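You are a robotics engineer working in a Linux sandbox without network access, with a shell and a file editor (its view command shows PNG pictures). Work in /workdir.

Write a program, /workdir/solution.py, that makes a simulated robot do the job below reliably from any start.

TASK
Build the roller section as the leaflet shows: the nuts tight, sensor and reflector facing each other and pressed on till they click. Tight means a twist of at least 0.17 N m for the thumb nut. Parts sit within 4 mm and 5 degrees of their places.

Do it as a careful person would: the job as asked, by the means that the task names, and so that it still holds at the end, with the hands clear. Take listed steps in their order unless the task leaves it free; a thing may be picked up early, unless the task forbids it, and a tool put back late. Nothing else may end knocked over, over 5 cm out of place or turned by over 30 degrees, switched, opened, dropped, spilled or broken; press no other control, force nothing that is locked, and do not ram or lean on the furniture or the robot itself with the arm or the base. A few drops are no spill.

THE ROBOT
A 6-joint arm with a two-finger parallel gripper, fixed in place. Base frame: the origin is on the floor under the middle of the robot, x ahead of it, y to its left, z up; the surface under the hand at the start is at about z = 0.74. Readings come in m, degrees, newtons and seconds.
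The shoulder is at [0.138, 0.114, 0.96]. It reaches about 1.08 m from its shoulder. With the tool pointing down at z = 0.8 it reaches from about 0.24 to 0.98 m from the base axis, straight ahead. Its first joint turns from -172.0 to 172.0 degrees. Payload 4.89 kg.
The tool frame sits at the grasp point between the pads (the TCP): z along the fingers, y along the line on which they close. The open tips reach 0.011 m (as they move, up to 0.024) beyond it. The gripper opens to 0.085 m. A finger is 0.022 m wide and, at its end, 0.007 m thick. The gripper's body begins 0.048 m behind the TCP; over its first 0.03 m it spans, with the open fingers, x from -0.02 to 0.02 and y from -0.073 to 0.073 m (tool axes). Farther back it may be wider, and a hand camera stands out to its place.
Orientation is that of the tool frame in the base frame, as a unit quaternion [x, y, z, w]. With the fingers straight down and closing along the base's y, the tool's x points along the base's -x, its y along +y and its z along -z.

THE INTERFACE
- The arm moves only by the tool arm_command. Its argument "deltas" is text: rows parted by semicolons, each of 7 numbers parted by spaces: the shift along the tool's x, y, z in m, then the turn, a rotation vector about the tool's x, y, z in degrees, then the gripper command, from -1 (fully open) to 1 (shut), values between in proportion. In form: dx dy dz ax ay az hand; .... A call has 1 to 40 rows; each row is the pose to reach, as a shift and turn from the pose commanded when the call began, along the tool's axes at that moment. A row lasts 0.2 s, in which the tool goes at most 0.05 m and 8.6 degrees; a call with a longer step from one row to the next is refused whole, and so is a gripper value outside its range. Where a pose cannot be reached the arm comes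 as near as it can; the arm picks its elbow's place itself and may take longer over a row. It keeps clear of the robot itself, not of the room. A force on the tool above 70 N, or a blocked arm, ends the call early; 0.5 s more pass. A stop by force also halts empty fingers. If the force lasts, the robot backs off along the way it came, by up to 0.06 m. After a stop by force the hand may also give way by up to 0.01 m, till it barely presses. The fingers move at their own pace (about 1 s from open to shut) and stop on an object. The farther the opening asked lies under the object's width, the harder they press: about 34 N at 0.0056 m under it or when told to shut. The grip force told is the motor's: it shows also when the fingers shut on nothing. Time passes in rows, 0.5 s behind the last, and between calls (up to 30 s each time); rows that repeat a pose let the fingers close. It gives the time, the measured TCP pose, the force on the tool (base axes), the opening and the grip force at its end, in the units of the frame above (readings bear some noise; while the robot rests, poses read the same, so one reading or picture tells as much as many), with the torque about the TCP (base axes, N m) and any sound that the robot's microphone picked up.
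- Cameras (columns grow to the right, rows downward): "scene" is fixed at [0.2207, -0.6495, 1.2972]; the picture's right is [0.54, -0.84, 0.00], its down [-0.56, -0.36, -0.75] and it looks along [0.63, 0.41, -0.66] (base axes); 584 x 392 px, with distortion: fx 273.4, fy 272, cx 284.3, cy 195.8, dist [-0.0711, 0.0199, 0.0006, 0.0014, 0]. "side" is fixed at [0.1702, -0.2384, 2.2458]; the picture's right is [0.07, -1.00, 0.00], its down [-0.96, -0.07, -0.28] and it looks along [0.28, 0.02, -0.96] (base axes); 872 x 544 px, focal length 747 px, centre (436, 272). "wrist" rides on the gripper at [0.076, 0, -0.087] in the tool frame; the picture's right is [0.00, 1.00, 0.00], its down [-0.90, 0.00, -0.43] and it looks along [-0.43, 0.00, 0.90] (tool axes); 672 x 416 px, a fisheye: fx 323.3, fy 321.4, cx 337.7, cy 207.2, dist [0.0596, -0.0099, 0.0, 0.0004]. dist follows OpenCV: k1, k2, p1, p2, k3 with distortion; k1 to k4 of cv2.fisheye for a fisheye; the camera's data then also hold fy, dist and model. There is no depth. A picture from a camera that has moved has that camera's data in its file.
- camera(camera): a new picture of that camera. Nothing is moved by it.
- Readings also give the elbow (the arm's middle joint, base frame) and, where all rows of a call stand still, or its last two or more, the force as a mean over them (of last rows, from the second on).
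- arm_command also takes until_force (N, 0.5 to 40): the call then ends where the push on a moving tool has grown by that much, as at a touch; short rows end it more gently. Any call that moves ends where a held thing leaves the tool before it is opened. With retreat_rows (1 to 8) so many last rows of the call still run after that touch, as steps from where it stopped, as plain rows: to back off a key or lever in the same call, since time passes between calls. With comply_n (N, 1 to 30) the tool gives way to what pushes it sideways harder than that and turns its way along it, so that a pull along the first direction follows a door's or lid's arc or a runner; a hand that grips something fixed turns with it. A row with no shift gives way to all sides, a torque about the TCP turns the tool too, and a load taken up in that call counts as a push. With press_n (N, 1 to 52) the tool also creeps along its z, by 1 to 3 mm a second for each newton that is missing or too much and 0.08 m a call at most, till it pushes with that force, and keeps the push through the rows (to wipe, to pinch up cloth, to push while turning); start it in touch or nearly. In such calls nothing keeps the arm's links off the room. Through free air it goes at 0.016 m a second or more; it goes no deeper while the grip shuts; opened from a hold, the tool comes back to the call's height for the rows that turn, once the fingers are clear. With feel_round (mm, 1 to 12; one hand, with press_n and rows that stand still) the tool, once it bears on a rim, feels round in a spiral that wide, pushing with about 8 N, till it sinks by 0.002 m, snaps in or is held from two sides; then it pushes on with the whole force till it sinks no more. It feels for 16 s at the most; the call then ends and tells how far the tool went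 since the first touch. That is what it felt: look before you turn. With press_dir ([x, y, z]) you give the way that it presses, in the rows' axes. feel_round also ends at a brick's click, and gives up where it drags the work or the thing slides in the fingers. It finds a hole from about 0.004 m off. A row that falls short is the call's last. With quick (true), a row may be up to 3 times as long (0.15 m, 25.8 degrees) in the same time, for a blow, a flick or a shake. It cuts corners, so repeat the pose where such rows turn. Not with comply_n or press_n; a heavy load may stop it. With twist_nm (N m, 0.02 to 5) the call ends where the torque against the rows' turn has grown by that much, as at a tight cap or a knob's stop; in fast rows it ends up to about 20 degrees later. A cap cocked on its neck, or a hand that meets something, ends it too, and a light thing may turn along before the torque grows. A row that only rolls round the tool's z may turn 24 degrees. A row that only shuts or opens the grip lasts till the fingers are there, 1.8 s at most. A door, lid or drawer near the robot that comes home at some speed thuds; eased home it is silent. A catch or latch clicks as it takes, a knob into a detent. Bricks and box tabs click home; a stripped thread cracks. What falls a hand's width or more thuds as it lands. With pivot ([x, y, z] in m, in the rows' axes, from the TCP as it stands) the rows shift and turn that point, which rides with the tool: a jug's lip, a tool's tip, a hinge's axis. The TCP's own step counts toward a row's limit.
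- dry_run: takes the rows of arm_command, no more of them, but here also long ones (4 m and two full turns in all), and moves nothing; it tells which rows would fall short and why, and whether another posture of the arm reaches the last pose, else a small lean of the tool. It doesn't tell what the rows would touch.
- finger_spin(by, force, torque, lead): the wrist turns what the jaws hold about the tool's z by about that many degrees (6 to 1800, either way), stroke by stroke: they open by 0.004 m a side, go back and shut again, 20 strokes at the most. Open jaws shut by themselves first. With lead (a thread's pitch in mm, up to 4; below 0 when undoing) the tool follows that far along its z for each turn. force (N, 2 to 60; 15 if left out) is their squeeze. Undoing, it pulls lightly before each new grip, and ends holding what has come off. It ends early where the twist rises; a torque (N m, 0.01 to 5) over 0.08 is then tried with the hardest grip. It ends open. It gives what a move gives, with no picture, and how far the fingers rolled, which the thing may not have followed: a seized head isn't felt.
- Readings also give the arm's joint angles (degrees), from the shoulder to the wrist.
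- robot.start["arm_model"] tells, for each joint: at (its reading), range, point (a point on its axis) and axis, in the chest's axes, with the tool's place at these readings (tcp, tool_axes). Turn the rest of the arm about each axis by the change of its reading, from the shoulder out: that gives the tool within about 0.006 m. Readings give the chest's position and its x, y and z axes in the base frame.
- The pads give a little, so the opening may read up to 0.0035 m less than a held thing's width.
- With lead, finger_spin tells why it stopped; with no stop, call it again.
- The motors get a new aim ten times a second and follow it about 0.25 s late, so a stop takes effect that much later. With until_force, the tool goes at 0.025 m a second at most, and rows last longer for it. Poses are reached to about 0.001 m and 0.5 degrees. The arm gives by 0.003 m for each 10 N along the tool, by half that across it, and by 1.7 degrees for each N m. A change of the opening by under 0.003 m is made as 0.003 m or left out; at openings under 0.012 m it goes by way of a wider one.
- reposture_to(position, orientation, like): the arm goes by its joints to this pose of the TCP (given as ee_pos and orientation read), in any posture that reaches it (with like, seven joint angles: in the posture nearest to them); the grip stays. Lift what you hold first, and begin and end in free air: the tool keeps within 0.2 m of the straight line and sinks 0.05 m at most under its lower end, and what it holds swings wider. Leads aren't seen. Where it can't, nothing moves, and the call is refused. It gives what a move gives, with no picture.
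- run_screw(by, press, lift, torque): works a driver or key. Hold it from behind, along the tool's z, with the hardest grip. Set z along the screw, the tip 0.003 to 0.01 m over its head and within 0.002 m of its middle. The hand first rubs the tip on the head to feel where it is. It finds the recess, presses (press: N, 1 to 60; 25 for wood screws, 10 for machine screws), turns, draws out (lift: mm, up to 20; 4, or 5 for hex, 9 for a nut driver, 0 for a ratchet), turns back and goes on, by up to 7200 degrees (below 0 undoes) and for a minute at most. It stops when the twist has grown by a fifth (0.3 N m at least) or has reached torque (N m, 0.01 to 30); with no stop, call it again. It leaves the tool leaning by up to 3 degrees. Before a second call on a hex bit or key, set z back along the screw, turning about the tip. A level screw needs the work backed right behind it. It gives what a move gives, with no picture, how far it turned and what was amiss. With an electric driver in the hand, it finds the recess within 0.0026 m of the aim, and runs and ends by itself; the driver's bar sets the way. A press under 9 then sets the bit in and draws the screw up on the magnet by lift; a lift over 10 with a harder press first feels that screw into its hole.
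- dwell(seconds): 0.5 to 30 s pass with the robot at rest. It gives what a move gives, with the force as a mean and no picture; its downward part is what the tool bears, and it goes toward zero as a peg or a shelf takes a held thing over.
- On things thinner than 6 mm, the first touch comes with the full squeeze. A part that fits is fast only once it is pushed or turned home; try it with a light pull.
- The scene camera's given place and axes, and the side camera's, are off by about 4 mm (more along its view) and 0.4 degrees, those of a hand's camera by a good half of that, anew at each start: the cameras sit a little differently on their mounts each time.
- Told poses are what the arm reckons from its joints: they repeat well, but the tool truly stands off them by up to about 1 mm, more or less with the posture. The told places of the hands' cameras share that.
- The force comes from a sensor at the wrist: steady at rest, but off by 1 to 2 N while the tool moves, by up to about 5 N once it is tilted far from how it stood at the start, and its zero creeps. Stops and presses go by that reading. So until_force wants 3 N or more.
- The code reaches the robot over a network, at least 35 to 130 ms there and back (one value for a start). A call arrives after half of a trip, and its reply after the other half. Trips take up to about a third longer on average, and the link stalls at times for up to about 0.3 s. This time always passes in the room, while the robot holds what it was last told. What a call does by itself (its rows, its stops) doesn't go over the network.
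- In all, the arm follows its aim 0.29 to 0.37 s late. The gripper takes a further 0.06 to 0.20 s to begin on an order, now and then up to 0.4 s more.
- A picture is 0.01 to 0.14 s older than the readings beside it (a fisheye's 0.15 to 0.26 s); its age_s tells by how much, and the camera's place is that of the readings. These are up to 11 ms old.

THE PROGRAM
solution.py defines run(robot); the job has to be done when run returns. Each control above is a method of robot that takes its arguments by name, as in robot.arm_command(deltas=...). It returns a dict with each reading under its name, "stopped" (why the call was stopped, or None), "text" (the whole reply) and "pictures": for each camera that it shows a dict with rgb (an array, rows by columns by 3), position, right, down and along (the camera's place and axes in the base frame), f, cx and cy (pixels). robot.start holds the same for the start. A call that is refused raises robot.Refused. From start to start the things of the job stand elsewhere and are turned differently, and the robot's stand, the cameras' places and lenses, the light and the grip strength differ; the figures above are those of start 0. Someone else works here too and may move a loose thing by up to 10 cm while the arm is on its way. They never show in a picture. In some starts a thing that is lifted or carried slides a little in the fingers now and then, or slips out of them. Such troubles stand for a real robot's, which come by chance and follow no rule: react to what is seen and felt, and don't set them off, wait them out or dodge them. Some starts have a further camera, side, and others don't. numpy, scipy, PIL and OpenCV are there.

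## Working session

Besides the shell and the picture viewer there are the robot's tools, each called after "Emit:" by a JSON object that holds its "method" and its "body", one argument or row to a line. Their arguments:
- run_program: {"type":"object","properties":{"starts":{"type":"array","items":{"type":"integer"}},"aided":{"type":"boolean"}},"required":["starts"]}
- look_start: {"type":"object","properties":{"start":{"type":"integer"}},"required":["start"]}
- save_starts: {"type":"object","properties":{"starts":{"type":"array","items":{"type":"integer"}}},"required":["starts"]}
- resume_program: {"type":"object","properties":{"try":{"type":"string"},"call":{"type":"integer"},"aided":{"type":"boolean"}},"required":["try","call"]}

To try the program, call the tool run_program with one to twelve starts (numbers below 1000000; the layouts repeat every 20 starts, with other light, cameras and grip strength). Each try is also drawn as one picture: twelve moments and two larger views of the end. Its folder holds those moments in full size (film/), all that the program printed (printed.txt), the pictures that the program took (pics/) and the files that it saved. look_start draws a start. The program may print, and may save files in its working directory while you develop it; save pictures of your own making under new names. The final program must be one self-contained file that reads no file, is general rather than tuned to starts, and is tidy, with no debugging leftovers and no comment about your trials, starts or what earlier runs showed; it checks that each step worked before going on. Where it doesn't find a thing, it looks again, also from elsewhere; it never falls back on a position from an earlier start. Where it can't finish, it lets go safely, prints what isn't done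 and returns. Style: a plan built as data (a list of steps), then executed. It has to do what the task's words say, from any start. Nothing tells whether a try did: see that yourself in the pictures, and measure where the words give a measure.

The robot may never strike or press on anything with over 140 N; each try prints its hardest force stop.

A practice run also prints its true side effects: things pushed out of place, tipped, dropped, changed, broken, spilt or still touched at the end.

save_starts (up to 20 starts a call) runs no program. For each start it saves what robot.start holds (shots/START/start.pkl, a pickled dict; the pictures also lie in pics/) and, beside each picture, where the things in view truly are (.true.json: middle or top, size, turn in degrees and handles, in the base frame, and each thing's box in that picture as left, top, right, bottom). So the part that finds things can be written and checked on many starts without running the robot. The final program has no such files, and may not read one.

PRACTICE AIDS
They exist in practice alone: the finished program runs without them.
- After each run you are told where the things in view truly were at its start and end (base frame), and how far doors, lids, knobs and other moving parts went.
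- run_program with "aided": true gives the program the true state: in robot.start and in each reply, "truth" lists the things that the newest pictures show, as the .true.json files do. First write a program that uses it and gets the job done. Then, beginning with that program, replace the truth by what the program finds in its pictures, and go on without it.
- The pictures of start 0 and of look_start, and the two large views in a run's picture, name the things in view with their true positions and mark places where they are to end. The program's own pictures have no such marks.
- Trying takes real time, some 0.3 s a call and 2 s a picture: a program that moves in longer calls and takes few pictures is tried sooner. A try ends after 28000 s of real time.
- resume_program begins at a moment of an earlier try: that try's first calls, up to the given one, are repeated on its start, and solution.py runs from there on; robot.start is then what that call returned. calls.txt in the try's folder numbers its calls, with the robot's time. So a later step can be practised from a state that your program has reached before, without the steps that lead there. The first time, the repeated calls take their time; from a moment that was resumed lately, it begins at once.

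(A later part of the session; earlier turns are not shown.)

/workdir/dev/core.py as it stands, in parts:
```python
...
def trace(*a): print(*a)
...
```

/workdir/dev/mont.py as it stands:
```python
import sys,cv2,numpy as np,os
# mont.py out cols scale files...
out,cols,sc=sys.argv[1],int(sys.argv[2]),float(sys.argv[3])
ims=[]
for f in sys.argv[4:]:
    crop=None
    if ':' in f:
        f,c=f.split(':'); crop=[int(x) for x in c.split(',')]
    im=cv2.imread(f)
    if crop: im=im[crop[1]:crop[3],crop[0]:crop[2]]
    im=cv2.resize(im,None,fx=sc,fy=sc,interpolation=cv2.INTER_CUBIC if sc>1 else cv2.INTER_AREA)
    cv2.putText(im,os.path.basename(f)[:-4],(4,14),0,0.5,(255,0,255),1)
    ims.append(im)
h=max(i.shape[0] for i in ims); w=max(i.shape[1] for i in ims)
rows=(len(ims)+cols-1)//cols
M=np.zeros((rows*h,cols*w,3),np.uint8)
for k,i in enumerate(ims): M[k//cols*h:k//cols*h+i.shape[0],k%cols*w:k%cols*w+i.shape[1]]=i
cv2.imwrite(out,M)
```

Emit:
{"method": "run_program", "body": {
  "starts": [1,2,4,5,8,18,9,10,11,12,13,14]
}}

```text
start 1: the program ran to its end; ended at 655 s after 335 calls; force stops 0; side effects: none; picture: runs/013_start1/film.png
truly, at the start (base frame, m): roller frame middle [0.708, -0.023, 0.77], turned -90.0 degrees; steel roller middle [0.68, 0.414, 0.764], turned -90.0 degrees; steel roller middle [0.68, 0.264, 0.764], turned -90.0 degrees; steel roller middle [0.68, 0.216, 0.764], turned -90.0 degrees; brake roller middle [0.68, 0.364, 0.764], turned -90.0 degrees; steel roller middle [0.68, 0.314, 0.764], turned -90.0 degrees; side guide middle [0.68, -0.212, 0.755], turned 4.0 degrees; side guide middle [0.681, -0.263, 0.755], turned -1.0 degrees; thumb nut middle [0.904, -0.325, 0.748], turned 2.0 degrees; thumb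 nut middle [0.672, -0.316, 0.748], turned -10.0 degrees; thumb nut middle [0.568, -0.392, 0.748], turned 138.0 degrees; thumb nut middle [0.79, -0.338, 0.748], turned 2.0 degrees; beam sensor middle [0.855, -0.458, 0.754], turned -15.0 degrees; reflector middle [0.632, -0.495, 0.751], turned 145.0 degrees
truly, at the end (base frame, m): roller frame middle [0.709, -0.023, 0.77], turned -90.0 degrees; steel roller middle [0.71, -0.123, 0.779], turned -90.0 degrees; steel roller middle [0.709, 0.027, 0.779], turned -90.0 degrees; steel roller middle [0.709, 0.077, 0.779], turned -90.0 degrees; brake roller middle [0.709, -0.073, 0.779], turned -90.0 degrees; steel roller middle [0.71, -0.023, 0.779], turned -90.0 degrees; side guide middle [0.802, -0.024, 0.802], turned -90.0 degrees; side guide middle [0.616, -0.022, 0.802], turned 90.0 degrees; thumb nut middle [0.802, 0.107, 0.807], turned 35.0 degrees; thumb nut middle [0.616, 0.107, 0.807], turned 19.0 degrees; thumb nut middle [0.616, -0.153, 0.807], turned 166.0 degrees; thumb nut middle [0.802, -0.153, 0.807], turned 1.0 degrees; beam sensor middle [0.833, -0.023, 0.797], turned -90.0 degrees; reflector middle [0.585, -0.023, 0.798], turned -90.0 degrees
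The roller section is built.

start 2: the program ran to its end; ended at 704 s after 351 calls; force stops 0; side effects: none; picture: runs/013_start2/film.png
truly, at the start (base frame, m): roller frame middle [0.712, -0.041, 0.77], turned -180.0 degrees; steel roller middle [0.68, 0.364, 0.764], turned -90.0 degrees; steel roller middle [0.68, 0.214, 0.764], turned -90.0 degrees; steel roller middle [0.68, 0.166, 0.764], turned -90.0 degrees; brake roller middle [0.68, 0.314, 0.764], turned -90.0 degrees; steel roller middle [0.68, 0.264, 0.764], turned -90.0 degrees; side guide middle [0.734, -0.215, 0.755], turned -2.0 degrees; side guide middle [0.771, -0.287, 0.755], turned 2.0 degrees; thumb nut middle [0.705, -0.522, 0.748], turned 41.0 degrees; thumb nut middle [0.609, -0.33, 0.748], turned 1.0 degrees; thumb nut middle [0.704, -0.402, 0.748], turned 130.0 degrees; thumb nut middle [0.856, -0.564, 0.748], turned -67.0 degrees; beam sensor middle [0.834, -0.436, 0.754], turned 103.0 degrees; reflector middle [0.623, -0.489, 0.751], turned 87.0 degrees
truly, at the end (base frame, m): roller frame middle [0.711, -0.041, 0.77], turned -180.0 degrees; steel roller middle [0.611, -0.042, 0.779], turned 180.0 degrees; steel roller middle [0.761, -0.041, 0.779], turned 180.0 degrees; steel roller middle [0.811, -0.041, 0.779], turned -180.0 degrees; brake roller middle [0.661, -0.042, 0.779], turned -180.0 degrees; steel roller middle [0.711, -0.041, 0.779], turned -180.0 degrees; side guide middle [0.711, -0.134, 0.802], turned -180.0 degrees; side guide middle [0.71, 0.052, 0.802], turned 0.0 degrees; thumb nut middle [0.841, -0.134, 0.807], turned 71.0 degrees; thumb nut middle [0.841, 0.052, 0.807], turned 31.0 degrees; thumb nut middle [0.581, 0.052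, 0.807], turned 160.0 degrees; thumb nut middle [0.581, -0.134, 0.807], turned -38.0 degrees; beam sensor middle [0.711, -0.165, 0.797], turned -180.0 degrees; reflector middle [0.711, 0.083, 0.798], turned -180.0 degrees; leaflet middle [1.048, 0.023, 0.873], turned -83.0 degrees
The roller section is built.

start 4: the program ran to its end; ended at 667 s after 319 calls; force stops 0; side effects: none; picture: runs/013_start4/film.png
truly, at the start (base frame, m): roller frame middle [0.518, -0.136, 0.77], turned -8.0 degrees; steel roller middle [0.53, 0.264, 0.764], turned -90.0 degrees; steel roller middle [0.53, 0.114, 0.764], turned -90.0 degrees; steel roller middle [0.53, 0.066, 0.764], turned -90.0 degrees; brake roller middle [0.53, 0.214, 0.764], turned -90.0 degrees; steel roller middle [0.53, 0.164, 0.764], turned -90.0 degrees; side guide middle [0.541, -0.345, 0.755], turned 8.0 degrees; side guide middle [0.527, -0.401, 0.755], turned 0.0 degrees; thumb nut middle [0.471, -0.448, 0.748], turned 77.0 degrees; thumb nut middle [0.814, -0.538, 0.748], turned 1.0 degrees; thumb nut middle [0.618, -0.653, 0.748], turned 149.0 degrees; thumb nut middle [0.427, -0.646, 0.748], turned 126.0 degrees; beam sensor middle [0.565, -0.494, 0.754], turned 103.0 degrees; reflector middle [0.708, -0.473, 0.751], turned 110.0 degrees; leaflet middle [0.887, -0.08, 0.873], turned -106.0 degrees
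truly, at the end (base frame, m): roller frame middle [0.518, -0.137, 0.77], turned -8.0 degrees; steel roller middle [0.616, -0.15, 0.779], turned 172.0 degrees; steel roller middle [0.469, -0.13, 0.779], turned 172.0 degrees; steel roller middle [0.419, -0.123, 0.779], turned 172.0 degrees; brake roller middle [0.567, -0.144, 0.779], turned 172.0 degrees; steel roller middle [0.518, -0.137, 0.779], turned 172.0 degrees; side guide middle [0.53, -0.044, 0.802], turned -8.0 degrees; side guide middle [0.505, -0.229, 0.802], turned 172.0 degrees; thumb nut middle [0.376, -0.211, 0.807], turned 69.0 degrees; thumb nut middle [0.633, -0.247, 0.807], turned 23.0 degrees; thumb nut middle [0.659, -0.063, 0.807], turned -158.0 degrees; thumb nut middle [0.402, -0.026, 0.807], turned 176.0 degrees; beam sensor middle [0.535, -0.014, 0.797], turned -8.0 degrees; reflector middle [0.5, -0.259, 0.798], turned -7.0 degrees
The roller section is built.

start 5: the program ran to its end; ended at 171 s after 66 calls; force stops 0; side effects: none; picture: runs/013_start5/film.png
truly, at the start (base frame, m): roller frame middle [0.706, -0.089, 0.77], turned -177.0 degrees; steel roller middle [0.63, 0.314, 0.764], turned -90.0 degrees; steel roller middle [0.63, 0.164, 0.764], turned -90.0 degrees; steel roller middle [0.63, 0.116, 0.764], turned -90.0 degrees; brake roller middle [0.63, 0.264, 0.764], turned -90.0 degrees; steel roller middle [0.63, 0.214, 0.764], turned -90.0 degrees; side guide middle [0.633, -0.304, 0.755], turned -2.0 degrees; side guide middle [0.704, -0.36, 0.755], turned 1.0 degrees; thumb nut middle [0.615, -0.459, 0.748], turned -2.0 degrees; thumb nut middle [0.527, -0.486, 0.748], turned -144.0 degrees; thumb nut middle [0.873, -0.595, 0.748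], turned 177.0 degrees; thumb nut middle [0.726, -0.46, 0.748], turned 28.0 degrees; beam sensor middle [0.499, -0.245, 0.754], turned -54.0 degrees; reflector middle [0.607, -0.565, 0.751], turned -73.0 degrees
truly, at the end (base frame, m): roller frame middle [0.706, -0.089, 0.77], turned -177.0 degrees; steel roller middle [0.63, 0.314, 0.764], turned -90.0 degrees; steel roller middle [0.63, 0.164, 0.764], turned -90.0 degrees; steel roller middle [0.63, 0.116, 0.764], turned -90.0 degrees; brake roller middle [0.63, 0.266, 0.764], turned -90.0 degrees; steel roller middle [0.63, 0.214, 0.764], turned -90.0 degrees; side guide middle [0.633, -0.304, 0.755], turned -2.0 degrees; side guide middle [0.704, -0.36, 0.755], turned 1.0 degrees; thumb nut middle [0.615, -0.459, 0.748], turned -2.0 degrees; thumb nut middle [0.527, -0.486, 0.748], turned -144.0 degrees; thumb nut middle [0.873, -0.595, 0.748], turned 177.0 degrees; thumb nut middle [0.726, -0.46, 0.748], turned 28.0 degrees; beam sensor middle [0.499, -0.245, 0.754], turned -54.0 degrees; reflector middle [0.607, -0.565, 0.751], turned -73.0 degrees; leaflet middle [1.014, -0.049, 0.873], turned -96.0 degrees
brake roller: the part slipped out of the fingers
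brake roller: the hand cannot get at the brake roller
brake roller: the hand cannot get at the brake roller
Not done: brake roller, steel roller 1, steel roller 2, steel roller 3, steel roller 4, side guide 1, side guide 2, thumb nut 1, thumb nut 2, thumb nut 3, thumb nut 4, sensor, reflector

start 8: the program ran to its end; ended at 814 s after 439 calls; force stops 0; side effects: none; picture: runs/013_start8/film.png
truly, at the start (base frame, m): roller frame middle [0.56, -0.102, 0.77], turned 10.0 degrees; steel roller middle [0.53, 0.314, 0.764], turned -90.0 degrees; steel roller middle [0.53, 0.164, 0.764], turned -90.0 degrees; steel roller middle [0.53, 0.116, 0.764], turned -90.0 degrees; brake roller middle [0.53, 0.264, 0.764], turned -90.0 degrees; steel roller middle [0.53, 0.214, 0.764], turned -90.0 degrees; side guide middle [0.547, -0.306, 0.755], turned 1.0 degrees; side guide middle [0.523, -0.623, 0.755], turned -179.0 degrees; thumb nut middle [0.405, -0.366, 0.748], turned -90.0 degrees; thumb nut middle [0.474, -0.453, 0.748], turned -171.0 degrees; thumb nut middle [0.697, -0.375, 0.748], turned 43.0 degrees; thumb nut middle [0.504, -0.351, 0.748], turned 58.0 degrees; beam sensor middle [0.569, -0.433, 0.754], turned -39.0 degrees; reflector middle [0.686, -0.537, 0.751], turned 116.0 degrees
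truly, at the end (base frame, m): roller frame middle [0.561, -0.103, 0.77], turned 11.0 degrees; steel roller middle [0.658, -0.083, 0.779], turned -169.0 degrees; steel roller middle [0.511, -0.112, 0.779], turned -169.0 degrees; steel roller middle [0.462, -0.122, 0.779], turned -169.0 degrees; brake roller middle [0.609, -0.093, 0.779], turned -169.0 degrees; steel roller middle [0.56, -0.102, 0.779], turned -169.0 degrees; side guide middle [0.543, -0.011, 0.802], turned 11.0 degrees; side guide middle [0.578, -0.194, 0.802], turned -169.0 degrees; thumb nut middle [0.415, -0.036, 0.807], turned -47.0 degrees; thumb nut middle [0.67, 0.014, 0.807], turned -128.0 degrees; thumb nut middle [0.706, -0.169, 0.807], turned 55.0 degrees; thumb nut middle [0.451, -0.219, 0.807], turned 69.0 degrees; beam sensor middle [0.537, 0.019, 0.797], turned 11.0 degrees; reflector middle [0.584, -0.224, 0.798], turned 11.0 degrees; leaflet middle [0.906, -0.081, 0.873], turned -92.0 degrees
thumb nut 3: the thumb nut has been moved
thumb nut 3: the thumb nut does not go onto its seat
The roller section is built.

start 18: the program ran to its end; ended at 497 s after 228 calls; force stops 0; side effects: none; picture: runs/013_start18/film.png
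truly, at the start (base frame, m): roller frame middle [0.675, -0.006, 0.77], turned 174.0 degrees; steel roller middle [0.63, 0.414, 0.764], turned -90.0 degrees; steel roller middle [0.63, 0.264, 0.764], turned -90.0 degrees; steel roller middle [0.63, 0.216, 0.764], turned -90.0 degrees; brake roller middle [0.63, 0.364, 0.764], turned -90.0 degrees; steel roller middle [0.63, 0.314, 0.764], turned -90.0 degrees; side guide middle [0.917, -0.426, 0.755], turned -100.0 degrees; side guide middle [0.602, -0.301, 0.755], turned 1.0 degrees; thumb nut middle [0.609, -0.35, 0.748], turned 8.0 degrees; thumb nut middle [0.583, -0.524, 0.748], turned 19.0 degrees; thumb nut middle [0.557, -0.207, 0.748], turned -12.0 degrees; thumb nut middle [0.645, -0.463, 0.748], turned 156.0 degrees; beam sensor middle [0.681, -0.218, 0.754], turned -113.0 degrees; reflector middle [0.775, -0.383, 0.751], turned -80.0 degrees
truly, at the end (base frame, m): roller frame middle [0.675, -0.006, 0.77], turned 174.0 degrees; steel roller middle [0.575, 0.004, 0.779], turned 174.0 degrees; steel roller middle [0.725, -0.012, 0.779], turned 174.0 degrees; steel roller middle [0.775, -0.017, 0.779], turned 174.0 degrees; brake roller middle [0.625, -0.002, 0.779], turned 174.0 degrees; steel roller middle [0.675, -0.007, 0.779], turned 174.0 degrees; side guide middle [0.685, 0.086, 0.802], turned -6.0 degrees; side guide middle [0.665, -0.099, 0.802], turned 174.0 degrees; thumb nut middle [0.609, -0.35, 0.748], turned 8.0 degrees; thumb nut middle [0.583, -0.524, 0.748], turned 19.0 degrees; thumb nut middle [0.557, -0.207, 0.748], turned -12.0 degrees; thumb nut middle [0.645, -0.463, 0.748], turned 156.0 degrees; beam sensor middle [0.681, -0.218, 0.754], turned -113.0 degrees; reflector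 middle [0.775, -0.383, 0.751], turned -80.0 degrees
thumb nut 1: the thumb nut has been moved
thumb nut 1: the thumb nut has been moved
thumb nut 1: the thumb nut has been moved
Not done: thumb nut 1, thumb nut 2, thumb nut 3, thumb nut 4, sensor, reflector

start 9: the program ran to its end; ended at 626 s after 316 calls; force stops 0; side effects: none; picture: runs/013_start9/film.png
truly, at the start (base frame, m): roller frame middle [0.596, -0.039, 0.77], turned -175.0 degrees; steel roller middle [0.53, 0.364, 0.764], turned -90.0 degrees; steel roller middle [0.53, 0.214, 0.764], turned -90.0 degrees; steel roller middle [0.53, 0.166, 0.764], turned -90.0 degrees; brake roller middle [0.53, 0.314, 0.764], turned -90.0 degrees; steel roller middle [0.53, 0.264, 0.764], turned -90.0 degrees; side guide middle [0.544, -0.252, 0.755], turned 0.0 degrees; side guide middle [0.527, -0.303, 0.755], turned 2.0 degrees; thumb nut middle [0.498, -0.472, 0.748], turned -25.0 degrees; thumb nut middle [0.368, -0.155, 0.748], turned 156.0 degrees; thumb nut middle [0.395, -0.543, 0.748], turned 116.0 degrees; thumb nut middle [0.434, -0.417, 0.748], turned -33.0 degrees; beam sensor middle [0.534, -0.401, 0.754], turned 107.0 degrees; reflector middle [0.346, -0.418, 0.751], turned -40.0 degrees
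truly, at the end (base frame, m): roller frame middle [0.595, -0.04, 0.77], turned -175.0 degrees; steel roller middle [0.496, -0.049, 0.779], turned -175.0 degrees; steel roller middle [0.645, -0.035, 0.779], turned -175.0 degrees; steel roller middle [0.695, -0.031, 0.779], turned -175.0 degrees; brake roller middle [0.546, -0.044, 0.779], turned -175.0 degrees; steel roller middle [0.595, -0.04, 0.779], turned -175.0 degrees; side guide middle [0.603, -0.132, 0.802], turned -175.0 degrees; side guide middle [0.588, 0.053, 0.802], turned 5.0 degrees; thumb nut middle [0.733, -0.121, 0.807], turned 11.0 degrees; thumb nut middle [0.717, 0.065, 0.807], turned -170.0 degrees; thumb nut middle [0.474, -0.144, 0.807], turned 152.0 degrees; thumb nut middle [0.458, 0.042, 0.807], turned 2.0 degrees; beam sensor middle [0.606, -0.163, 0.797], turned -175.0 degrees; reflector middle [0.584, 0.084, 0.798], turned -175.0 degrees; leaflet middle [0.898, -0.077, 0.873], turned -84.0 degrees
The roller section is built.

start 10: the program ran to its end; ended at 795 s after 391 calls; force stops 0; side effects: none; picture: runs/013_start10/film.png
truly, at the start (base frame, m): roller frame middle [0.652, -0.065, 0.77], turned -92.0 degrees; steel roller middle [0.68, 0.364, 0.764], turned -90.0 degrees; steel roller middle [0.68, 0.214, 0.764], turned -90.0 degrees; steel roller middle [0.68, 0.166, 0.764], turned -90.0 degrees; brake roller middle [0.68, 0.314, 0.764], turned -90.0 degrees; steel roller middle [0.68, 0.264, 0.764], turned -90.0 degrees; side guide middle [0.677, -0.255, 0.755], turned -4.0 degrees; side guide middle [0.714, -0.308, 0.755], turned 2.0 degrees; thumb nut middle [0.938, -0.373, 0.748], turned 38.0 degrees; thumb nut middle [0.79, -0.57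, 0.748], turned 161.0 degrees; thumb nut middle [0.644, -0.393, 0.748], turned 88.0 degrees; thumb nut middle [0.585, -0.591, 0.748], turned -60.0 degrees; beam sensor middle [0.659, -0.484, 0.754], turned -70.0 degrees; reflector middle [0.545, -0.467, 0.751], turned -20.0 degrees
truly, at the end (base frame, m): roller frame middle [0.652, -0.065, 0.77], turned -92.0 degrees; steel roller middle [0.65, -0.165, 0.779], turned -92.0 degrees; steel roller middle [0.654, -0.015, 0.779], turned -92.0 degrees; steel roller middle [0.656, 0.035, 0.779], turned -92.0 degrees; brake roller middle [0.652, -0.115, 0.779], turned -92.0 degrees; steel roller middle [0.653, -0.066, 0.779], turned -92.0 degrees; side guide middle [0.746, -0.068, 0.802], turned -92.0 degrees; side guide middle [0.559, -0.062, 0.802], turned 88.0 degrees; thumb nut middle [0.749, 0.062, 0.807], turned 71.0 degrees; thumb nut middle [0.741, -0.198, 0.807], turned -169.0 degrees; thumb nut middle [0.564, 0.067, 0.807], turned 116.0 degrees; thumb nut middle [0.555, -0.192, 0.807], turned -32.0 degrees; beam sensor middle [0.776, -0.069, 0.797], turned -92.0 degrees; reflector middle [0.528, -0.061, 0.798], turned -92.0 degrees
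side guide 2: the part slipped out of the fingers
The roller section is built.

start 11: the program ran to its end; ended at 721 s after 354 calls; force stops 0; side effects: none; picture: runs/013_start11/film.png
truly, at the start (base frame, m): roller frame middle [0.655, -0.143, 0.77], turned -94.0 degrees; steel roller middle [0.68, 0.264, 0.764], turned -90.0 degrees; steel roller middle [0.68, 0.114, 0.764], turned -90.0 degrees; steel roller middle [0.68, 0.066, 0.764], turned -90.0 degrees; brake roller middle [0.68, 0.214, 0.764], turned -90.0 degrees; steel roller middle [0.68, 0.164, 0.764], turned -90.0 degrees; side guide middle [0.762, -0.34, 0.755], turned -3.0 degrees; side guide middle [0.751, -0.451, 0.755], turned -1.0 degrees; thumb nut middle [0.531, -0.586, 0.748], turned 139.0 degrees; thumb nut middle [0.835, -0.629, 0.748], turned 106.0 degrees; thumb nut middle [0.687, -0.543, 0.748], turned -13.0 degrees; thumb nut middle [0.701, -0.495, 0.748], turned -79.0 degrees; beam sensor middle [0.527, -0.432, 0.754], turned 153.0 degrees; reflector middle [0.807, -0.543, 0.751], turned 53.0 degrees
truly, at the end (base frame, m): roller frame middle [0.655, -0.143, 0.77], turned -94.0 degrees; steel roller middle [0.649, -0.242, 0.779], turned -94.0 degrees; steel roller middle [0.658, -0.093, 0.779], turned -94.0 degrees; steel roller middle [0.662, -0.043, 0.779], turned -93.0 degrees; brake roller middle [0.652, -0.193, 0.779], turned -93.0 degrees; steel roller middle [0.656, -0.143, 0.779], turned -93.0 degrees; side guide middle [0.748, -0.149, 0.802], turned -94.0 degrees; side guide middle [0.562, -0.137, 0.802], turned 87.0 degrees; thumb nut middle [0.756, -0.019, 0.807], turned -153.0 degrees; thumb nut middle [0.74, -0.278, 0.807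], turned 132.0 degrees; thumb nut middle [0.554, -0.267, 0.807], turned -17.0 degrees; thumb nut middle [0.57, -0.007, 0.807], turned -54.0 degrees; beam sensor middle [0.779, -0.15, 0.797], turned -94.0 degrees; reflector middle [0.531, -0.135, 0.798], turned -94.0 degrees
steel roller 1: the part slipped out of the fingers
The roller section is built.

start 12: the program ran to its end; ended at 631 s after 320 calls; force stops 0; side effects: none; picture: runs/013_start12/film.png
truly, at the start (base frame, m): roller frame middle [0.64, -0.143, 0.77], turned -93.0 degrees; steel roller middle [0.63, 0.264, 0.764], turned -90.0 degrees; steel roller middle [0.63, 0.114, 0.764], turned -90.0 degrees; steel roller middle [0.63, 0.066, 0.764], turned -90.0 degrees; brake roller middle [0.63, 0.214, 0.764], turned -90.0 degrees; steel roller middle [0.63, 0.164, 0.764], turned -90.0 degrees; side guide middle [0.706, -0.369, 0.755], turned 179.0 degrees; side guide middle [0.604, -0.59, 0.755], turned -70.0 degrees; thumb nut middle [0.878, -0.598, 0.748], turned 174.0 degrees; thumb nut middle [0.752, -0.573, 0.748], turned 5.0 degrees; thumb nut middle [0.566, -0.412, 0.748], turned 152.0 degrees; thumb nut middle [0.484, -0.496, 0.748], turned 168.0 degrees; beam sensor middle [0.483, -0.361, 0.754], turned -88.0 degrees; reflector middle [0.789, -0.461, 0.751], turned -78.0 degrees
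truly, at the end (base frame, m): roller frame middle [0.639, -0.143, 0.77], turned -93.0 degrees; steel roller middle [0.635, -0.242, 0.779], turned -93.0 degrees; steel roller middle [0.642, -0.093, 0.779], turned -93.0 degrees; steel roller middle [0.645, -0.042, 0.779], turned -92.0 degrees; brake roller middle [0.637, -0.193, 0.779], turned -93.0 degrees; steel roller middle [0.64, -0.143, 0.779], turned -92.0 degrees; side guide middle [0.732, -0.148, 0.802], turned -93.0 degrees; side guide middle [0.547, -0.139, 0.802], turned 87.0 degrees; thumb nut middle [0.726, -0.277, 0.807], turned -159.0 degrees; thumb nut middle [0.738, -0.017, 0.807], turned 29.0 degrees; thumb nut middle [0.552, -0.009, 0.807], turned 179.0 degrees; thumb nut middle [0.541, -0.268, 0.807], turned -164.0 degrees; beam sensor middle [0.763, -0.148, 0.797], turned -93.0 degrees; reflector middle [0.515, -0.137, 0.798], turned -93.0 degrees
The roller section is built.

start 13: the program ran to its end; ended at 775 s after 414 calls; force stops 0; side effects: none; picture: runs/013_start13/film.png
truly, at the start (base frame, m): roller frame middle [0.676, -0.093, 0.77], turned -80.0 degrees; steel roller middle [0.68, 0.314, 0.764], turned -90.0 degrees; steel roller middle [0.68, 0.164, 0.764], turned -90.0 degrees; steel roller middle [0.68, 0.116, 0.764], turned -90.0 degrees; brake roller middle [0.68, 0.264, 0.764], turned -90.0 degrees; steel roller middle [0.68, 0.214, 0.764], turned -90.0 degrees; side guide middle [0.643, -0.305, 0.755], turned -6.0 degrees; side guide middle [0.717, -0.392, 0.755], turned -3.0 degrees; thumb nut middle [0.657, -0.458, 0.748], turned -170.0 degrees; thumb nut middle [0.897, -0.508, 0.748], turned 30.0 degrees; thumb nut middle [0.846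, -0.598, 0.748], turned 151.0 degrees; thumb nut middle [0.638, -0.552, 0.748], turned -117.0 degrees; beam sensor middle [0.573, -0.594, 0.754], turned -12.0 degrees; reflector middle [0.776, -0.494, 0.751], turned 15.0 degrees
truly, at the end (base frame, m): roller frame middle [0.675, -0.093, 0.77], turned -80.0 degrees; steel roller middle [0.693, -0.191, 0.779], turned -80.0 degrees; steel roller middle [0.668, -0.044, 0.779], turned -80.0 degrees; steel roller middle [0.66, 0.006, 0.779], turned -80.0 degrees; brake roller middle [0.685, -0.142, 0.779], turned -80.0 degrees; steel roller middle [0.676, -0.093, 0.779], turned -80.0 degrees; side guide middle [0.767, -0.078, 0.802], turned -80.0 degrees; side guide middle [0.584, -0.108, 0.802], turned 100.0 degrees; thumb nut middle [0.561, 0.019, 0.807], turned -126.0 degrees; thumb nut middle [0.745, 0.051, 0.807], turned 70.0 degrees; thumb nut middle [0.789, -0.205, 0.807], turned 162.0 degrees; thumb nut middle [0.606, -0.237, 0.807], turned -107.0 degrees; beam sensor middle [0.797, -0.072, 0.797], turned -80.0 degrees; reflector middle [0.553, -0.114, 0.798], turned -81.0 degrees
thumb nut 3: the thumb nut has been moved
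The roller section is built.

start 14: the program ran to its end; ended at 671 s after 334 calls; force stops 0; side effects: none; picture: runs/013_start14/film.png
truly, at the start (base frame, m): roller frame middle [0.666, -0.089, 0.77], turned -95.0 degrees; steel roller middle [0.63, 0.314, 0.764], turned -90.0 degrees; steel roller middle [0.63, 0.164, 0.764], turned -90.0 degrees; steel roller middle [0.63, 0.116, 0.764], turned -90.0 degrees; brake roller middle [0.63, 0.264, 0.764], turned -90.0 degrees; steel roller middle [0.63, 0.214, 0.764], turned -90.0 degrees; side guide middle [0.703, -0.278, 0.755], turned -2.0 degrees; side guide middle [0.702, -0.401, 0.755], turned 12.0 degrees; thumb nut middle [0.713, -0.586, 0.748], turned -99.0 degrees; thumb nut middle [0.473, -0.386, 0.748], turned -103.0 degrees; thumb nut middle [0.575, -0.475, 0.748], turned -171.0 degrees; thumb nut middle [0.587, -0.524, 0.748], turned -173.0 degrees; beam sensor middle [0.674, -0.495, 0.754], turned 106.0 degrees; reflector middle [0.802, -0.572, 0.751], turned -34.0 degrees
truly, at the end (base frame, m): roller frame middle [0.667, -0.089, 0.77], turned -95.0 degrees; steel roller middle [0.659, -0.188, 0.779], turned -95.0 degrees; steel roller middle [0.671, -0.039, 0.779], turned -95.0 degrees; steel roller middle [0.675, 0.011, 0.779], turned -95.0 degrees; brake roller middle [0.664, -0.139, 0.779], turned -95.0 degrees; steel roller middle [0.668, -0.089, 0.779], turned -95.0 degrees; side guide middle [0.759, -0.097, 0.802], turned -95.0 degrees; side guide middle [0.574, -0.08, 0.802], turned 85.0 degrees; thumb nut middle [0.749, -0.226, 0.807], turned -74.0 degrees; thumb nut middle [0.585, 0.048, 0.807], turned -48.0 degrees; thumb nut middle [0.563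, -0.211, 0.807], turned -143.0 degrees; thumb nut middle [0.77, 0.033, 0.807], turned -117.0 degrees; beam sensor middle [0.79, -0.099, 0.797], turned -95.0 degrees; reflector middle [0.543, -0.079, 0.798], turned -95.0 degrees
The roller section is built.
```

```bash
cd /workdir; cat > dev/st <<'E'
#!/usr/bin/env python3
import sys,glob,re,collections,numpy as np
np.set_printoptions(precision=2,suppress=True,linewidth=200)
D=collections.defaultdict(list)
for pre in sys.argv[1:]:
  for f in sorted(glob.glob('/workdir/runs/%s*/trace.txt'%pre)):
    for l in open(f):
        m=re.match(r' *(\d+) (judged|between|held|touch|seated|frame|mount|rolled) (brake roller|steel roller|side guide|thumb nut|sensor|reflector)? ?(\[.*|[-\d].*)',l)
        if m:
            v=[float(x) for x in re.findall(r'-?\d+\.?\d*(?:e-?\d+)?',m[4])]
            D[m[2],(m[3] or '').replace('brake ','').replace('steel ','')].append((v,f.split('/')[-2],m[1]))
for k in sorted(D):
    n=collections.Counter(len(v[0]) for v in D[k]).most_common(1)[0][0]; A=np.array([v[0] for v in D[k] if len(v[0])==n])
    if k[0]=='held': A=A[:,[0,1,2,4,6,7,14,15]]
    if k[0]=='mount': A=A[:,-2:]
    print('%-7s %-10s %3d'%(*k,len(A)),' '.join('%.2g/%.2g/%.2g'%tuple(np.percentile(c,[0,50,100])) for c in A.T))
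E
chmod +x dev/st; dev/st 013; grep -n "SETBACK\|SLID" runs/013*/trace.txt | cut -c1-150
```

```text
between reflector   26 -0.6/-0.004/0.71 -0.5/0.012/0.74 -0.74/-0.053/1.5 0.018/0.11/1.5 0.96/0.99/1 0.46/0.63/0.76 0.36/0.59/0.74
between roller      57 -0.29/0.13/0.71 -0.66/0.012/0.65 -0.094/0.085/0.28 0.0052/0.07/0.55 0.74/0.81/1 0.36/0.47/0.58 0.33/0.45/0.57
between sensor      24 -0.72/0.21/0.8 -0.7/0.016/0.62 -0.47/-0.16/0.41 0.0086/0.18/1 0.89/0.98/1 0.37/0.6/0.71 0.33/0.56/0.69
between side guide  24 -0.62/-0.035/0.76 -0.27/0.07/0.47 -0.15/0.074/0.18 0.0032/0.034/0.24 0.98/0.99/1 0.59/0.76/0.84 0.31/0.53/0.74
between thumb nut   55 -1.3/-0.15/2.2 -0.76/0.19/1.2 -0.059/0.03/0.21 6.3e-05/0.00086/0.0024 0/0.96/0.99 0.064/0.6/0.75 0.03/0.52/0.72
frame              285 -0.94/-0.016/1.1 -1.7/0.008/1.5 -0.65/-0.013/0.54 -2.1/-0.0076/1.9 -2.7/-0.099/1.6 -7/0.025/6.2 0.45/0.69/0.84 0.36/0.67/0.8
held    reflector   26 -0.89/0.29/1.9 -0.71/0.23/0.87 -2.6/0.3/2.1 -13/-0.38/16 0.43/0.66/0.8 0.39/0.64/0.76 0.59/0.69/0.81 0.49/0.67/0.79
held    roller      57 -0.82/0.11/1 -0.4/0.27/0.83 -3.2/-0.55/1.9 -3.9/1.3/6.3 0.25/0.49/0.61 0.05/0.48/0.58 0.43/0.51/0.64 0.37/0.51/0.64
held    sensor      24 -1.7/-0.085/0.93 -0.99/0.14/1 -1.3/1.2/2.5 -9.2/-0.52/12 0.41/0.63/0.78 0.39/0.59/0.76 0.53/0.65/0.79 0.49/0.64/0.77
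held    side guide  25 -1.3/-0.07/1.2 -1.1/0.12/1.1 -3/-0.25/1.2 -3.1/-0.17/4.3 0.1/0.69/0.77 0.1/0.49/0.72 0.42/0.73/0.8 0.24/0.64/0.78
held    thumb nut   57 -0.88/0.061/1.8 -0.58/0.15/0.8 -1.9/0.17/1.8 -1.5/-0.076/3.8 0.13/0.63/0.71 0.083/0.52/0.64 0.57/0.67/0.73 0.46/0.55/0.68
judged  reflector   26 -1.6/0.16/1.9 -3.8/0.17/3 -0.28/-0.05/0.52 0.96/0.99/1 0.55/0.66/0.8 0.46/0.62/0.75
judged  roller      57 -1.4/-0.16/1.4 -1.3/-0.12/1.8 -0.26/0.0023/0.17 0.72/0.79/0.99 0.46/0.58/0.73 0.41/0.57/0.71
judged  sensor      25 -2.4/0.1/1.3 -1.9/-0.038/1.1 -0.18/-0.028/0.16 0.94/0.97/1 0.42/0.61/0.72 0.32/0.56/0.7
judged  side guide  24 -1.1/0.092/1.6 -0.99/0.096/1.6 -0.17/0.086/0.27 0.96/1/1 0.72/0.83/0.9 0.42/0.74/0.83
judged  thumb nut   56 -2/0.029/2.5 -2.1/0.25/1.7 -0.039/0.01/0.044 0.68/0.98/0.99 0.3/0.73/0.8 0.29/0.7/0.81
mount               12 0.66/0.72/0.79 0.67/0.73/0.82
seated  reflector   10 -0.35/0.27/0.62 -0.93/-0.54/0.75 -0.1/0.77/1.6 -17/-9.2/9.5 -1.1/0.02/4.3 -18/3.5/24 0.98/0.99/1 0.63/0.69/0.75 0.56/0.61/0.72
seated  roller      55 -0.73/-0.01/0.66 -0.87/-0.01/0.97 -0.62/0.69/4.2 -27/-0.83/17 0/0/0 -5.4/-0.22/6.3 0.81/0.86/1 0.52/0.72/0.8 0.45/0.6/0.72
seated  sensor      10 -0.07/0.075/0.45 0.05/0.31/0.89 -0.75/0.17/1.8 0.95/6.4/10 -3.6/-0.2/5.5 -6.2/2.6/16 0.97/0.97/1 0.55/0.62/0.68 0.51/0.61/0.66
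seated  side guide  22 -1/0.43/1 -0.7/-0.055/0.62 0.53/1.6/4.1 -12/1.1/11 -13/1.2/20 -4.4/-1.1/4.2 0.95/0.97/0.99 0.62/0.72/0.8 0.47/0.65/0.79
seated  thumb nut   40 -0.98/-0.12/0.8 -1.2/-0.52/0.77 -2/-1.1/5.1 -12/2.6/10 -9.6/-0.55/12 0/0/0 0.62/0.68/0.91 0.28/0.38/0.65 0.15/0.37/0.63
touch   reflector   10 -0.92/-0.055/0.73 -0.46/0.15/0.97 1.9/8.3/16
touch   roller      57 -1.1/0.23/1 -0.77/-0.071/0.55 0.063/1.8/15
touch   sensor      10 -0.22/0.032/0.6 -0.36/0.095/0.48 0.28/1.6/3.9
touch   side guide  24 -0.64/0.12/1.1 -0.51/0.1/0.65 -0.48/1.4/17
touch   thumb nut   47 -0.84/-0.18/0.43 -0.56/0.18/0.72 5.4/7.6/9.7
runs/013_start1/trace.txt:76:115 SLID
runs/013_start1/trace.txt:205:306 SLID
runs/013_start10/trace.txt:76:114 SLID
runs/013_start10/trace.txt:81:131 SLID
runs/013_start10/trace.txt:99:166 SETBACK the part slipped out of the fingers
runs/013_start10/trace.txt:152:241 SLID
runs/013_start11/trace.txt:27: 46 SETBACK the part slipped out of the fingers
runs/013_start11/trace.txt:143:217 SLID
runs/013_start11/trace.txt:157:235 SLID
runs/013_start12/trace.txt:89:134 SLID
runs/013_start12/trace.txt:142:224 SLID
runs/013_start13/trace.txt:126:214 SETBACK the thumb nut has been moved
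runs/013_start13/trace.txt:161:267 SLID
runs/013_start13/trace.txt:202:326 SLID
runs/013_start14/trace.txt:102:161 SLID
runs/013_start14/trace.txt:129:205 SLID
runs/013_start18/trace.txt:27: 49 SLID
runs/013_start18/trace.txt:64:104 SLID
runs/013_start18/trace.txt:91:146 SLID
runs/013_start18/trace.txt:112:173 SETBACK the thumb nut has been moved
runs/013_start18/trace.txt:123:198 SETBACK the thumb nut has been moved
runs/013_start18/trace.txt:134:224 SETBACK the thumb nut has been moved
runs/013_start4/trace.txt:150:220 SLID
runs/013_start4/trace.txt:200:291 SLID
runs/013_start4/trace.txt:210:305 SLID
runs/013_start5/trace.txt:15: 30 SETBACK the part slipped out of the fingers
runs/013_start5/trace.txt:23: 46 SETBACK the hand cannot get at the brake roller
runs/013_start5/trace.txt:30: 64 SETBACK the hand cannot get at the brake roller
runs/013_start8/trace.txt:15: 33 SLID
runs/013_start8/trace.txt:24: 47 SLID
runs/013_start8/trace.txt:49: 81 SLID
runs/013_start8/trace.txt:62: 99 SLID
runs/013_start8/trace.txt:138:220 SETBACK the thumb nut has been moved
runs/013_start8/trace.txt:162:281 SETBACK the thumb nut does not go onto its seat
runs/013_start9/trace.txt:76:120 SLID
```

```bash
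cd /workdir; for s in 5 10 11; do echo == $s; grep -B5 -A9 -m1 "SETBACK" runs/013_start$s/trace.txt | cut -c1-260; done
```

```text
== 5
 23 grip brake roller 0.00107 0 0.03 [0.6306 0.2647 0.7759]
 27    >  {'until_force': 8} t 77 [0.6305, 0.2647, 0.7755] F (0.1 -0.1 0.7) T (0 0.03 0.01) o 0.0384 ()
 28 between brake roller [0.0869 -0.1236 -0.0066] 0.0118 0.994 0.581 0.512
 29 shut 0.0296
 30    >  {} t 80.2 [0.6306, 0.2649, 0.8155] F (-0.1 0.5 0.2) T (-0.09 0.01 -0.02) o 0 (stopped in row 7: the held thing left the tool; the commanded pose is now the measured one)
 30 SETBACK the part slipped out of the fingers
 30 STEP brake roller
 46 frame again 0.671
 46 sightings brake roller (([0.628 0.2687] 0.93 0.44))
 46 sightings side guide (([0.6333 -0.3032] 1 0.81) ([0.7043 -0.3594] 1 0.78))
 46 sightings thumb nut (([0.5279 -0.4851] 0.97 0.8) ([0.7269 -0.4594] 0.95 0.83) ([0.6154 -0.4591] 0.95 0.79) ([0.8737 -0.5943] 0.93 0.79) ([0.9479 -0.8016] 0.61 0.39))
 46 sightings sensor (([0.5358 -0.2181] 0.99 0.75) ([0.5231 -0.2265] 0.68 0.27) ([0.4765 -0.2604] 0.58 0.22) ([0.4955 -0.2501] 0.5 0.22))
 46 sightings reflector (([0.651 -0.5514] 0.97 0.72) ([0.6161 -0.5617] 0.83 0.37) ([0.6382 -0.5549] 0.53 0.15))
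 46 SETBACK the hand cannot get at the brake roller
 46 STEP brake roller
== 10
157 grip side guide 0.00558 0 0.005 [0.7587 -0.3138 0.7732]
162    >  {'until_force': 8} t 321.6 [0.7591, -0.3141, 0.7737] F (-0.2 0.3 1.2) T (-0.08 -0.04 0) o 0.0203 ()
163 between side guide [-0.0276 -0.2598 -0.0139] 0.00319 0.994 0.842 0.679
164 shut 0.0047
166    >  {} t 327.6 [0.722, -0.2579, 0.8729] F (-0.3 0 0.5) T (-0.01 -0.06 0.01) o 0 (stopped in row 7: the held thing left the tool; the commanded pose is now the measured one)
166 SETBACK the part slipped out of the fingers
166 STEP side guide 2
182 frame again 0.681
182 sightings side guide (([0.7195 -0.3016] 0.99 0.74))
182 sightings thumb nut (([0.7891 -0.5692] 0.93 0.79) ([0.6432 -0.3919] 0.95 0.75) ([0.5843 -0.5908] 0.94 0.72) ([0.9361 -0.3727] 0.93 0.67))
182 sightings sensor (([0.701 -0.4688] 0.99 0.71) ([0.6305 -0.4924] 0.93 0.37))
182 sightings reflector (([0.5594 -0.4244] 0.99 0.68) ([0.5389 -0.4731] 0.6 0.21) ([0.5527 -0.4409] 0.56 0.17))
184 judged side guide [0.4331 -0.436 0.0085] 0.994 0.848 0.811
184 found (([0.72 -0.3021 0.74] 0.994 0.849 1.42))
184 grip side guide 0.00618 0 0.005 [0.7654 -0.3066 0.773]
== 11
 40 grip steel roller 0.000881 0 0.03 [0.679 0.0663 0.7771]
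 43    >  {'until_force': 8} t 106.7 [0.6792, 0.0663, 0.7767] F (0 0.2 0.8) T (-0.03 -0.01 0) o 0.038 ()
 44 between steel roller [0.1298 0.0235 0.1056] 0.0563 0.817 0.4 0.386
 45 shut 0.0296
 46    >  {} t 110.1 [0.6789, 0.0666, 0.8171] F (0.1 0 0) T (-0.01 0.01 -0.02) o 0 (stopped in row 7: the held thing left the tool; the commanded pose is now the measured one)
 46 SETBACK the part slipped out of the fingers
 46 STEP steel roller 1
 62 frame again 0.752
 62 sightings steel roller (([0.6628 0.0604] 0.81 0.35) ([0.599 0.1992] 0.78 0.19))
 62 sightings side guide (([0.7618 -0.3406] 0.99 0.83) ([0.751 -0.4514] 1 0.71))
 62 sightings thumb nut (([0.7001 -0.4957] 0.92 0.8) ([0.5306 -0.5852] 0.92 0.72) ([0.6864 -0.543] 0.91 0.71) ([0.8353 -0.6292] 0.83 0.72))
 62 sightings sensor (([0.5072 -0.4716] 0.98 0.64) ([0.5268 -0.4636] 0.83 0.2) ([0.5261 -0.4353] 0.62 0.3) ([0.5107 -0.4648] 0.59 0.26))
 62 sightings reflector (([0.7707 -0.5175] 0.99 0.73) ([0.776 -0.4883] 0.53 0.26))
 62 slot [0.6796 0.0652 0.7655] 0.841 0.615
 64 judged steel roller [0.4767 -0.1742 0.1162] 0.79 0.552 0.565
```

```bash
cd /workdir; for d in runs/013*; do grep -B1 -A4 "SLID" $d/trace.txt | grep -E "^ *[0-9]+ (held|touch|put)" | sed "s/^/${d#*start} /" | cut -c1-190 | sed 's/\([0-9]\.[0-9]\)[0-9]*\([] ]\)/\1\2/g;s/\([0-9]\.[0-9]\)[0-9]* /\1 /g'; done; grep -B3 "SETBACK" runs/013_start{18,13,8}/trace.txt | grep -v "  >" | cut -c1-170
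```

```text
1 115 held side guide [-0.6 -0.3 0.7 2.6 -0.9 -1.2] 0.6 0.3 [-2.3 -0.2 2.7 1.9 27.9 -2.9] 0.7 0.775
1 117 touch side guide [0.1 0.1 1.7]
1 306 held reflector [-0.2 0.7 -0.8 1.1 7.2 -1.8] 0.5 0.4 [1.3 0.7 1.2 1.7 -21.7 -4.0] 0.7 0.675
1 308 put down [-0.7 -0.5 -1.4]
10 114 held side guide [1.1 -1.0 -0.1 0.6 0.7 -0.6] 0.1 0.1 [3.7 -1.9 -6.1 3.7 -86.5 -6.3] 0.4 0.242
10 128 touch side guide [1.1 0.6 16.9]
10 131 held side guide [-0.3 -0.1 -0.2 -1.3 -0.0 1.2] 0.1 0.1 [-3.8 1.7 4.4 -2.0 55.9 3.9] 0.6 0.648
10 138 touch side guide [0.0 -0.0 4.8]
10 141 held side guide [0.1 -0.3 1.0 0.0 -1.3 0.1] 0.7 0.7 [-0.4 -0.3 2.6 -0.6 17.1 -0.1] 0.7 0.732
10 241 held thumb nut [-0.6 -0.1 0.8 -0.2 2.1 -0.0] 0.4 0.3 [-3.6 0.3 9.7 -0.2 -270.9 -0.0] 0.5 0.474
10 243 put down [-0.0 0.4 -5.9]
11 217 held thumb nut [0.0 0.1 0.5 -0.0 0.1 -0] 0.1 0.1 [0.9 0.6 -5.4 -0.1 2.4 -0] 0.6 0.567
11 221 touch thumb nut [-0.3 0.2 7.1]
11 235 held thumb nut [0.7 -0.5 -1.4 0.3 1.7 0.1] 0.5 0.3 [-2.4 -0.8 3.6 0.4 25.6 0.2] 0.6 0.592
11 237 put down [0.3 0.3 -3.3]
12 134 held side guide [-1.2 -0.3 -1.2 1.0 2.9 1.5] 0.6 0.3 [-2.0 -0.3 -0.3 0.8 25.0 0.7] 0.7 0.641
12 137 touch side guide [0.1 0.1 -0.4]
12 224 held thumb nut [0.4 0.2 -1.4 -0.1 -0.7 0.0] 0.4 0.3 [0.7 0.3 -2.9 -0.1 29.4 0.0] 0.5 0.508
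12 226 put down [-0.0 -0.7 2.1]
13 267 held thumb nut [0.0 -0.1 -0.0 0.1 -0.3 -0.1] 0.1 0.0 [-0.2 0.3 -2.8 -0.1 11.7 0.0] 0.6 0.61
13 269 put down [-0.4 -0.0 1.7]
13 326 held sensor [-0.1 -0.0 2.0 -2.5 4.4 -0.4] 0.4 0.3 [-0.4 -0.0 5.4 -2.7 -8.6 -0.2] 0.6 0.618
13 339 touch sensor [0.0 -0.2 3.9]
14 161 held thumb nut [0.8 0.2 0.4 -0.0 1.0 -0] 0.2 0.2 [0.2 -0.1 3.4 0.0 5.6 -0] 0.6 0.636
14 163 touch thumb nut [-0.0 0.2 6.5]
14 205 held thumb nut [1.8 -0.2 0.2 0.1 -1.2 -0] 0.4 0.4 [0.2 -0.3 3.1 0.2 -7.2 -0.0] 0.6 0.547
14 208 touch thumb nut [-0.0 0.4 6.6]
18  49 held steel roller [0.6 0.2 -1.6 0 2.5 -1.4] 0.4 0.0 [4.1 0.2 -2.5 0.0 -7.0 -0.5] 0.5 0.585
18  52 touch steel roller [0.4 -0.2 1.1]
18 104 held steel roller [-0.3 0.2 -1.9 0 2.2 -0.9] 0.4 0.0 [1.4 0.0 -3.8 -0 -18.2 1.3] 0.5 0.552
18 107 touch steel roller [-0.0 -0.0 2.1]
18 146 held side guide [0.2 -0.3 0.3 3.5 -0.2 -7.3] 0.3 0.3 [-3.3 -0.5 19.2 4.1 166.9 -6.7] 0.6 0.669
18 148 put down [0.7 -0.0 3.2]
4 220 held thumb nut [1.5 0.0 0.3 -0.0 -0.5 -0] 0.5 0.4 [-0.2 0.0 3.1 0.0 8.4 0] 0.6 0.578
4 222 touch thumb nut [0.0 0.6 8.0]
4 291 held reflector [0.2 -0.1 0.8 0.9 1.2 -1.4] 0.4 0.5 [0.4 -0.2 4.0 0.8 -7.6 1.4] 0.8 0.793
4 293 put down [0.2 -0.5 -1.8]
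4 305 held reflector [-0.2 0.0 0.1 -0.2 15.9 0.0] 0.4 0.3 [-0.2 0.0 2.7 -0.5 -2.6 -1.2] 0.6 0.667
4 310 touch reflector [0.1 -0.2 1.9]
8  33 held brake roller [0.5 0.3 0.1 -0 1.5 -1.0] 0.4 0.2 [-3.9 0.3 0.0 -0.0 9.8 -1.1] 0.5 0.529
8  38 touch brake roller [-1.1 0.0 14.8]
8  41 held brake roller [0.0 -0.2 -0.1 -0.0 -0.2 -0.3] 0.5 0.5 [0.0 -0.2 -0.1 -0.0 -0.5 -0.4] 0.5 0.514
8  47 held brake roller [0.2 -0.0 0.9 -0.0 5.6 -7.9] 0.2 0.2 [1.5 0.3 -0.9 0.3 131.9 4.1] 0.5 0.539
8  51 touch brake roller [-0.3 0.0 1.4]
8  81 held steel roller [0.1 0.2 -0.2 0.0 0.8 0.8] 0.4 0.2 [-1.0 0.2 -0.0 -0.0 1.7 1.0] 0.5 0.521
8  85 touch steel roller [-0.3 -0.0 2.1]
8  99 held steel roller [-0.2 0.2 -0.2 -0 1.7 -1.4] 0.4 0.2 [-1 0.2 -0.4 0.0 3.9 -1.4] 0.4 0.501
8 105 touch steel roller [-0.5 -0.0 2.7]
9 120 held side guide [-0.5 0.4 -0.7 -0.1 -0.1 0.4] 0.7 0.4 [-0.3 0.4 -1.6 -0.4 -18.8 0.1] 0.8 0.689
9 125 touch side guide [-0.4 0.0 1.4]
runs/013_start18/trace.txt-169 grip thumb nut 0.000512 0 0.025 [0.5584 -0.2063 0.7665]
runs/013_start18/trace.txt-173 between thumb nut [0.3519 -0.2165 0.0871] 0.00127 0.965 0.165 0.132
runs/013_start18/trace.txt:173 SETBACK the thumb nut has been moved
--
runs/013_start18/trace.txt-193 grip thumb nut 0.000273 0 0.025 [0.5585 -0.2064 0.7664]
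runs/013_start18/trace.txt-198 between thumb nut [0.1769 -0.0336 0.0544] 0.000762 0.96 0.265 0.246
runs/013_start18/trace.txt:198 SETBACK the thumb nut has been moved
--
runs/013_start18/trace.txt-220 grip thumb nut 0.000477 0 0.025 [0.5586 -0.2062 0.7664]
runs/013_start18/trace.txt-224 between thumb nut [0.5075 -0.7565 0.0348] 0.000586 0.951 0.238 0.162
runs/013_start18/trace.txt:224 SETBACK the thumb nut has been moved
--
runs/013_start13/trace.txt-210 grip thumb nut 15 0 0.025 [0.8934 -0.504 0.7679]
runs/013_start13/trace.txt-214 between thumb nut [0.7034 -0.2242 0.0768] 0.00183 0.879 0.219 0.192
runs/013_start13/trace.txt:214 SETBACK the thumb nut has been moved
--
runs/013_start8/trace.txt-216 grip thumb nut 0.00118 0 0.025 [0.4054 -0.3657 0.7664]
runs/013_start8/trace.txt-220 between thumb nut [2.21 1.21 -0] 6.26e-05 0 0.0641 0.0304
runs/013_start8/trace.txt:220 SETBACK the thumb nut has been moved
--
runs/013_start8/trace.txt-272 frame [0.0676 -0.029 -0.0229 -0.0971 -0.2457 0.3845] 0.76 0.742
runs/013_start8/trace.txt-280 touch thumb nut [-0.18 -0.21 9.19]
runs/013_start8/trace.txt:281 SETBACK the thumb nut does not go onto its seat
```

```bash
cd /workdir; r=runs/013_start; python3 dev/mont.py v/a.png 4 0.8 ${r}8/sk_028_between.jpg:440,0,920,600 ${r}8/sk_033_held.jpg:440,0,920,600 ${r}8/sk_047_held.jpg:440,0,920,600 ${r}18/sk_049_held.jpg:440,0,920,600 ${r}18/sk_173_between.jpg:440,200,920,800 ${r}13/sk_214_between.jpg:440,200,920,800 ${r}10/sk_241_held.jpg:440,200,920,800 ${r}11/sk_217_held.jpg:440,200,920,800; ls ${r}8/sk_0[23]*
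```

```text
runs/013_start8/sk_023_locate.jpg
runs/013_start8/sk_029_between.jpg
runs/013_start8/sk_033_held.jpg[ WARN:0@0.012] global loadsave.cpp:275 findDecoder imread_('runs/013_start8/sk_028_between.jpg'): can't open/read file: check file path/integrity
Traceback (most recent call last):
  File "/workdir/dev/mont.py", line 10, in <module>
    if crop: im=im[crop[1]:crop[3],crop[0]:crop[2]]
                ~~^^^^^^^^^^^^^^^^^^^^^^^^^^^^^^^^^
TypeError: 'NoneType' object is not subscriptable
```

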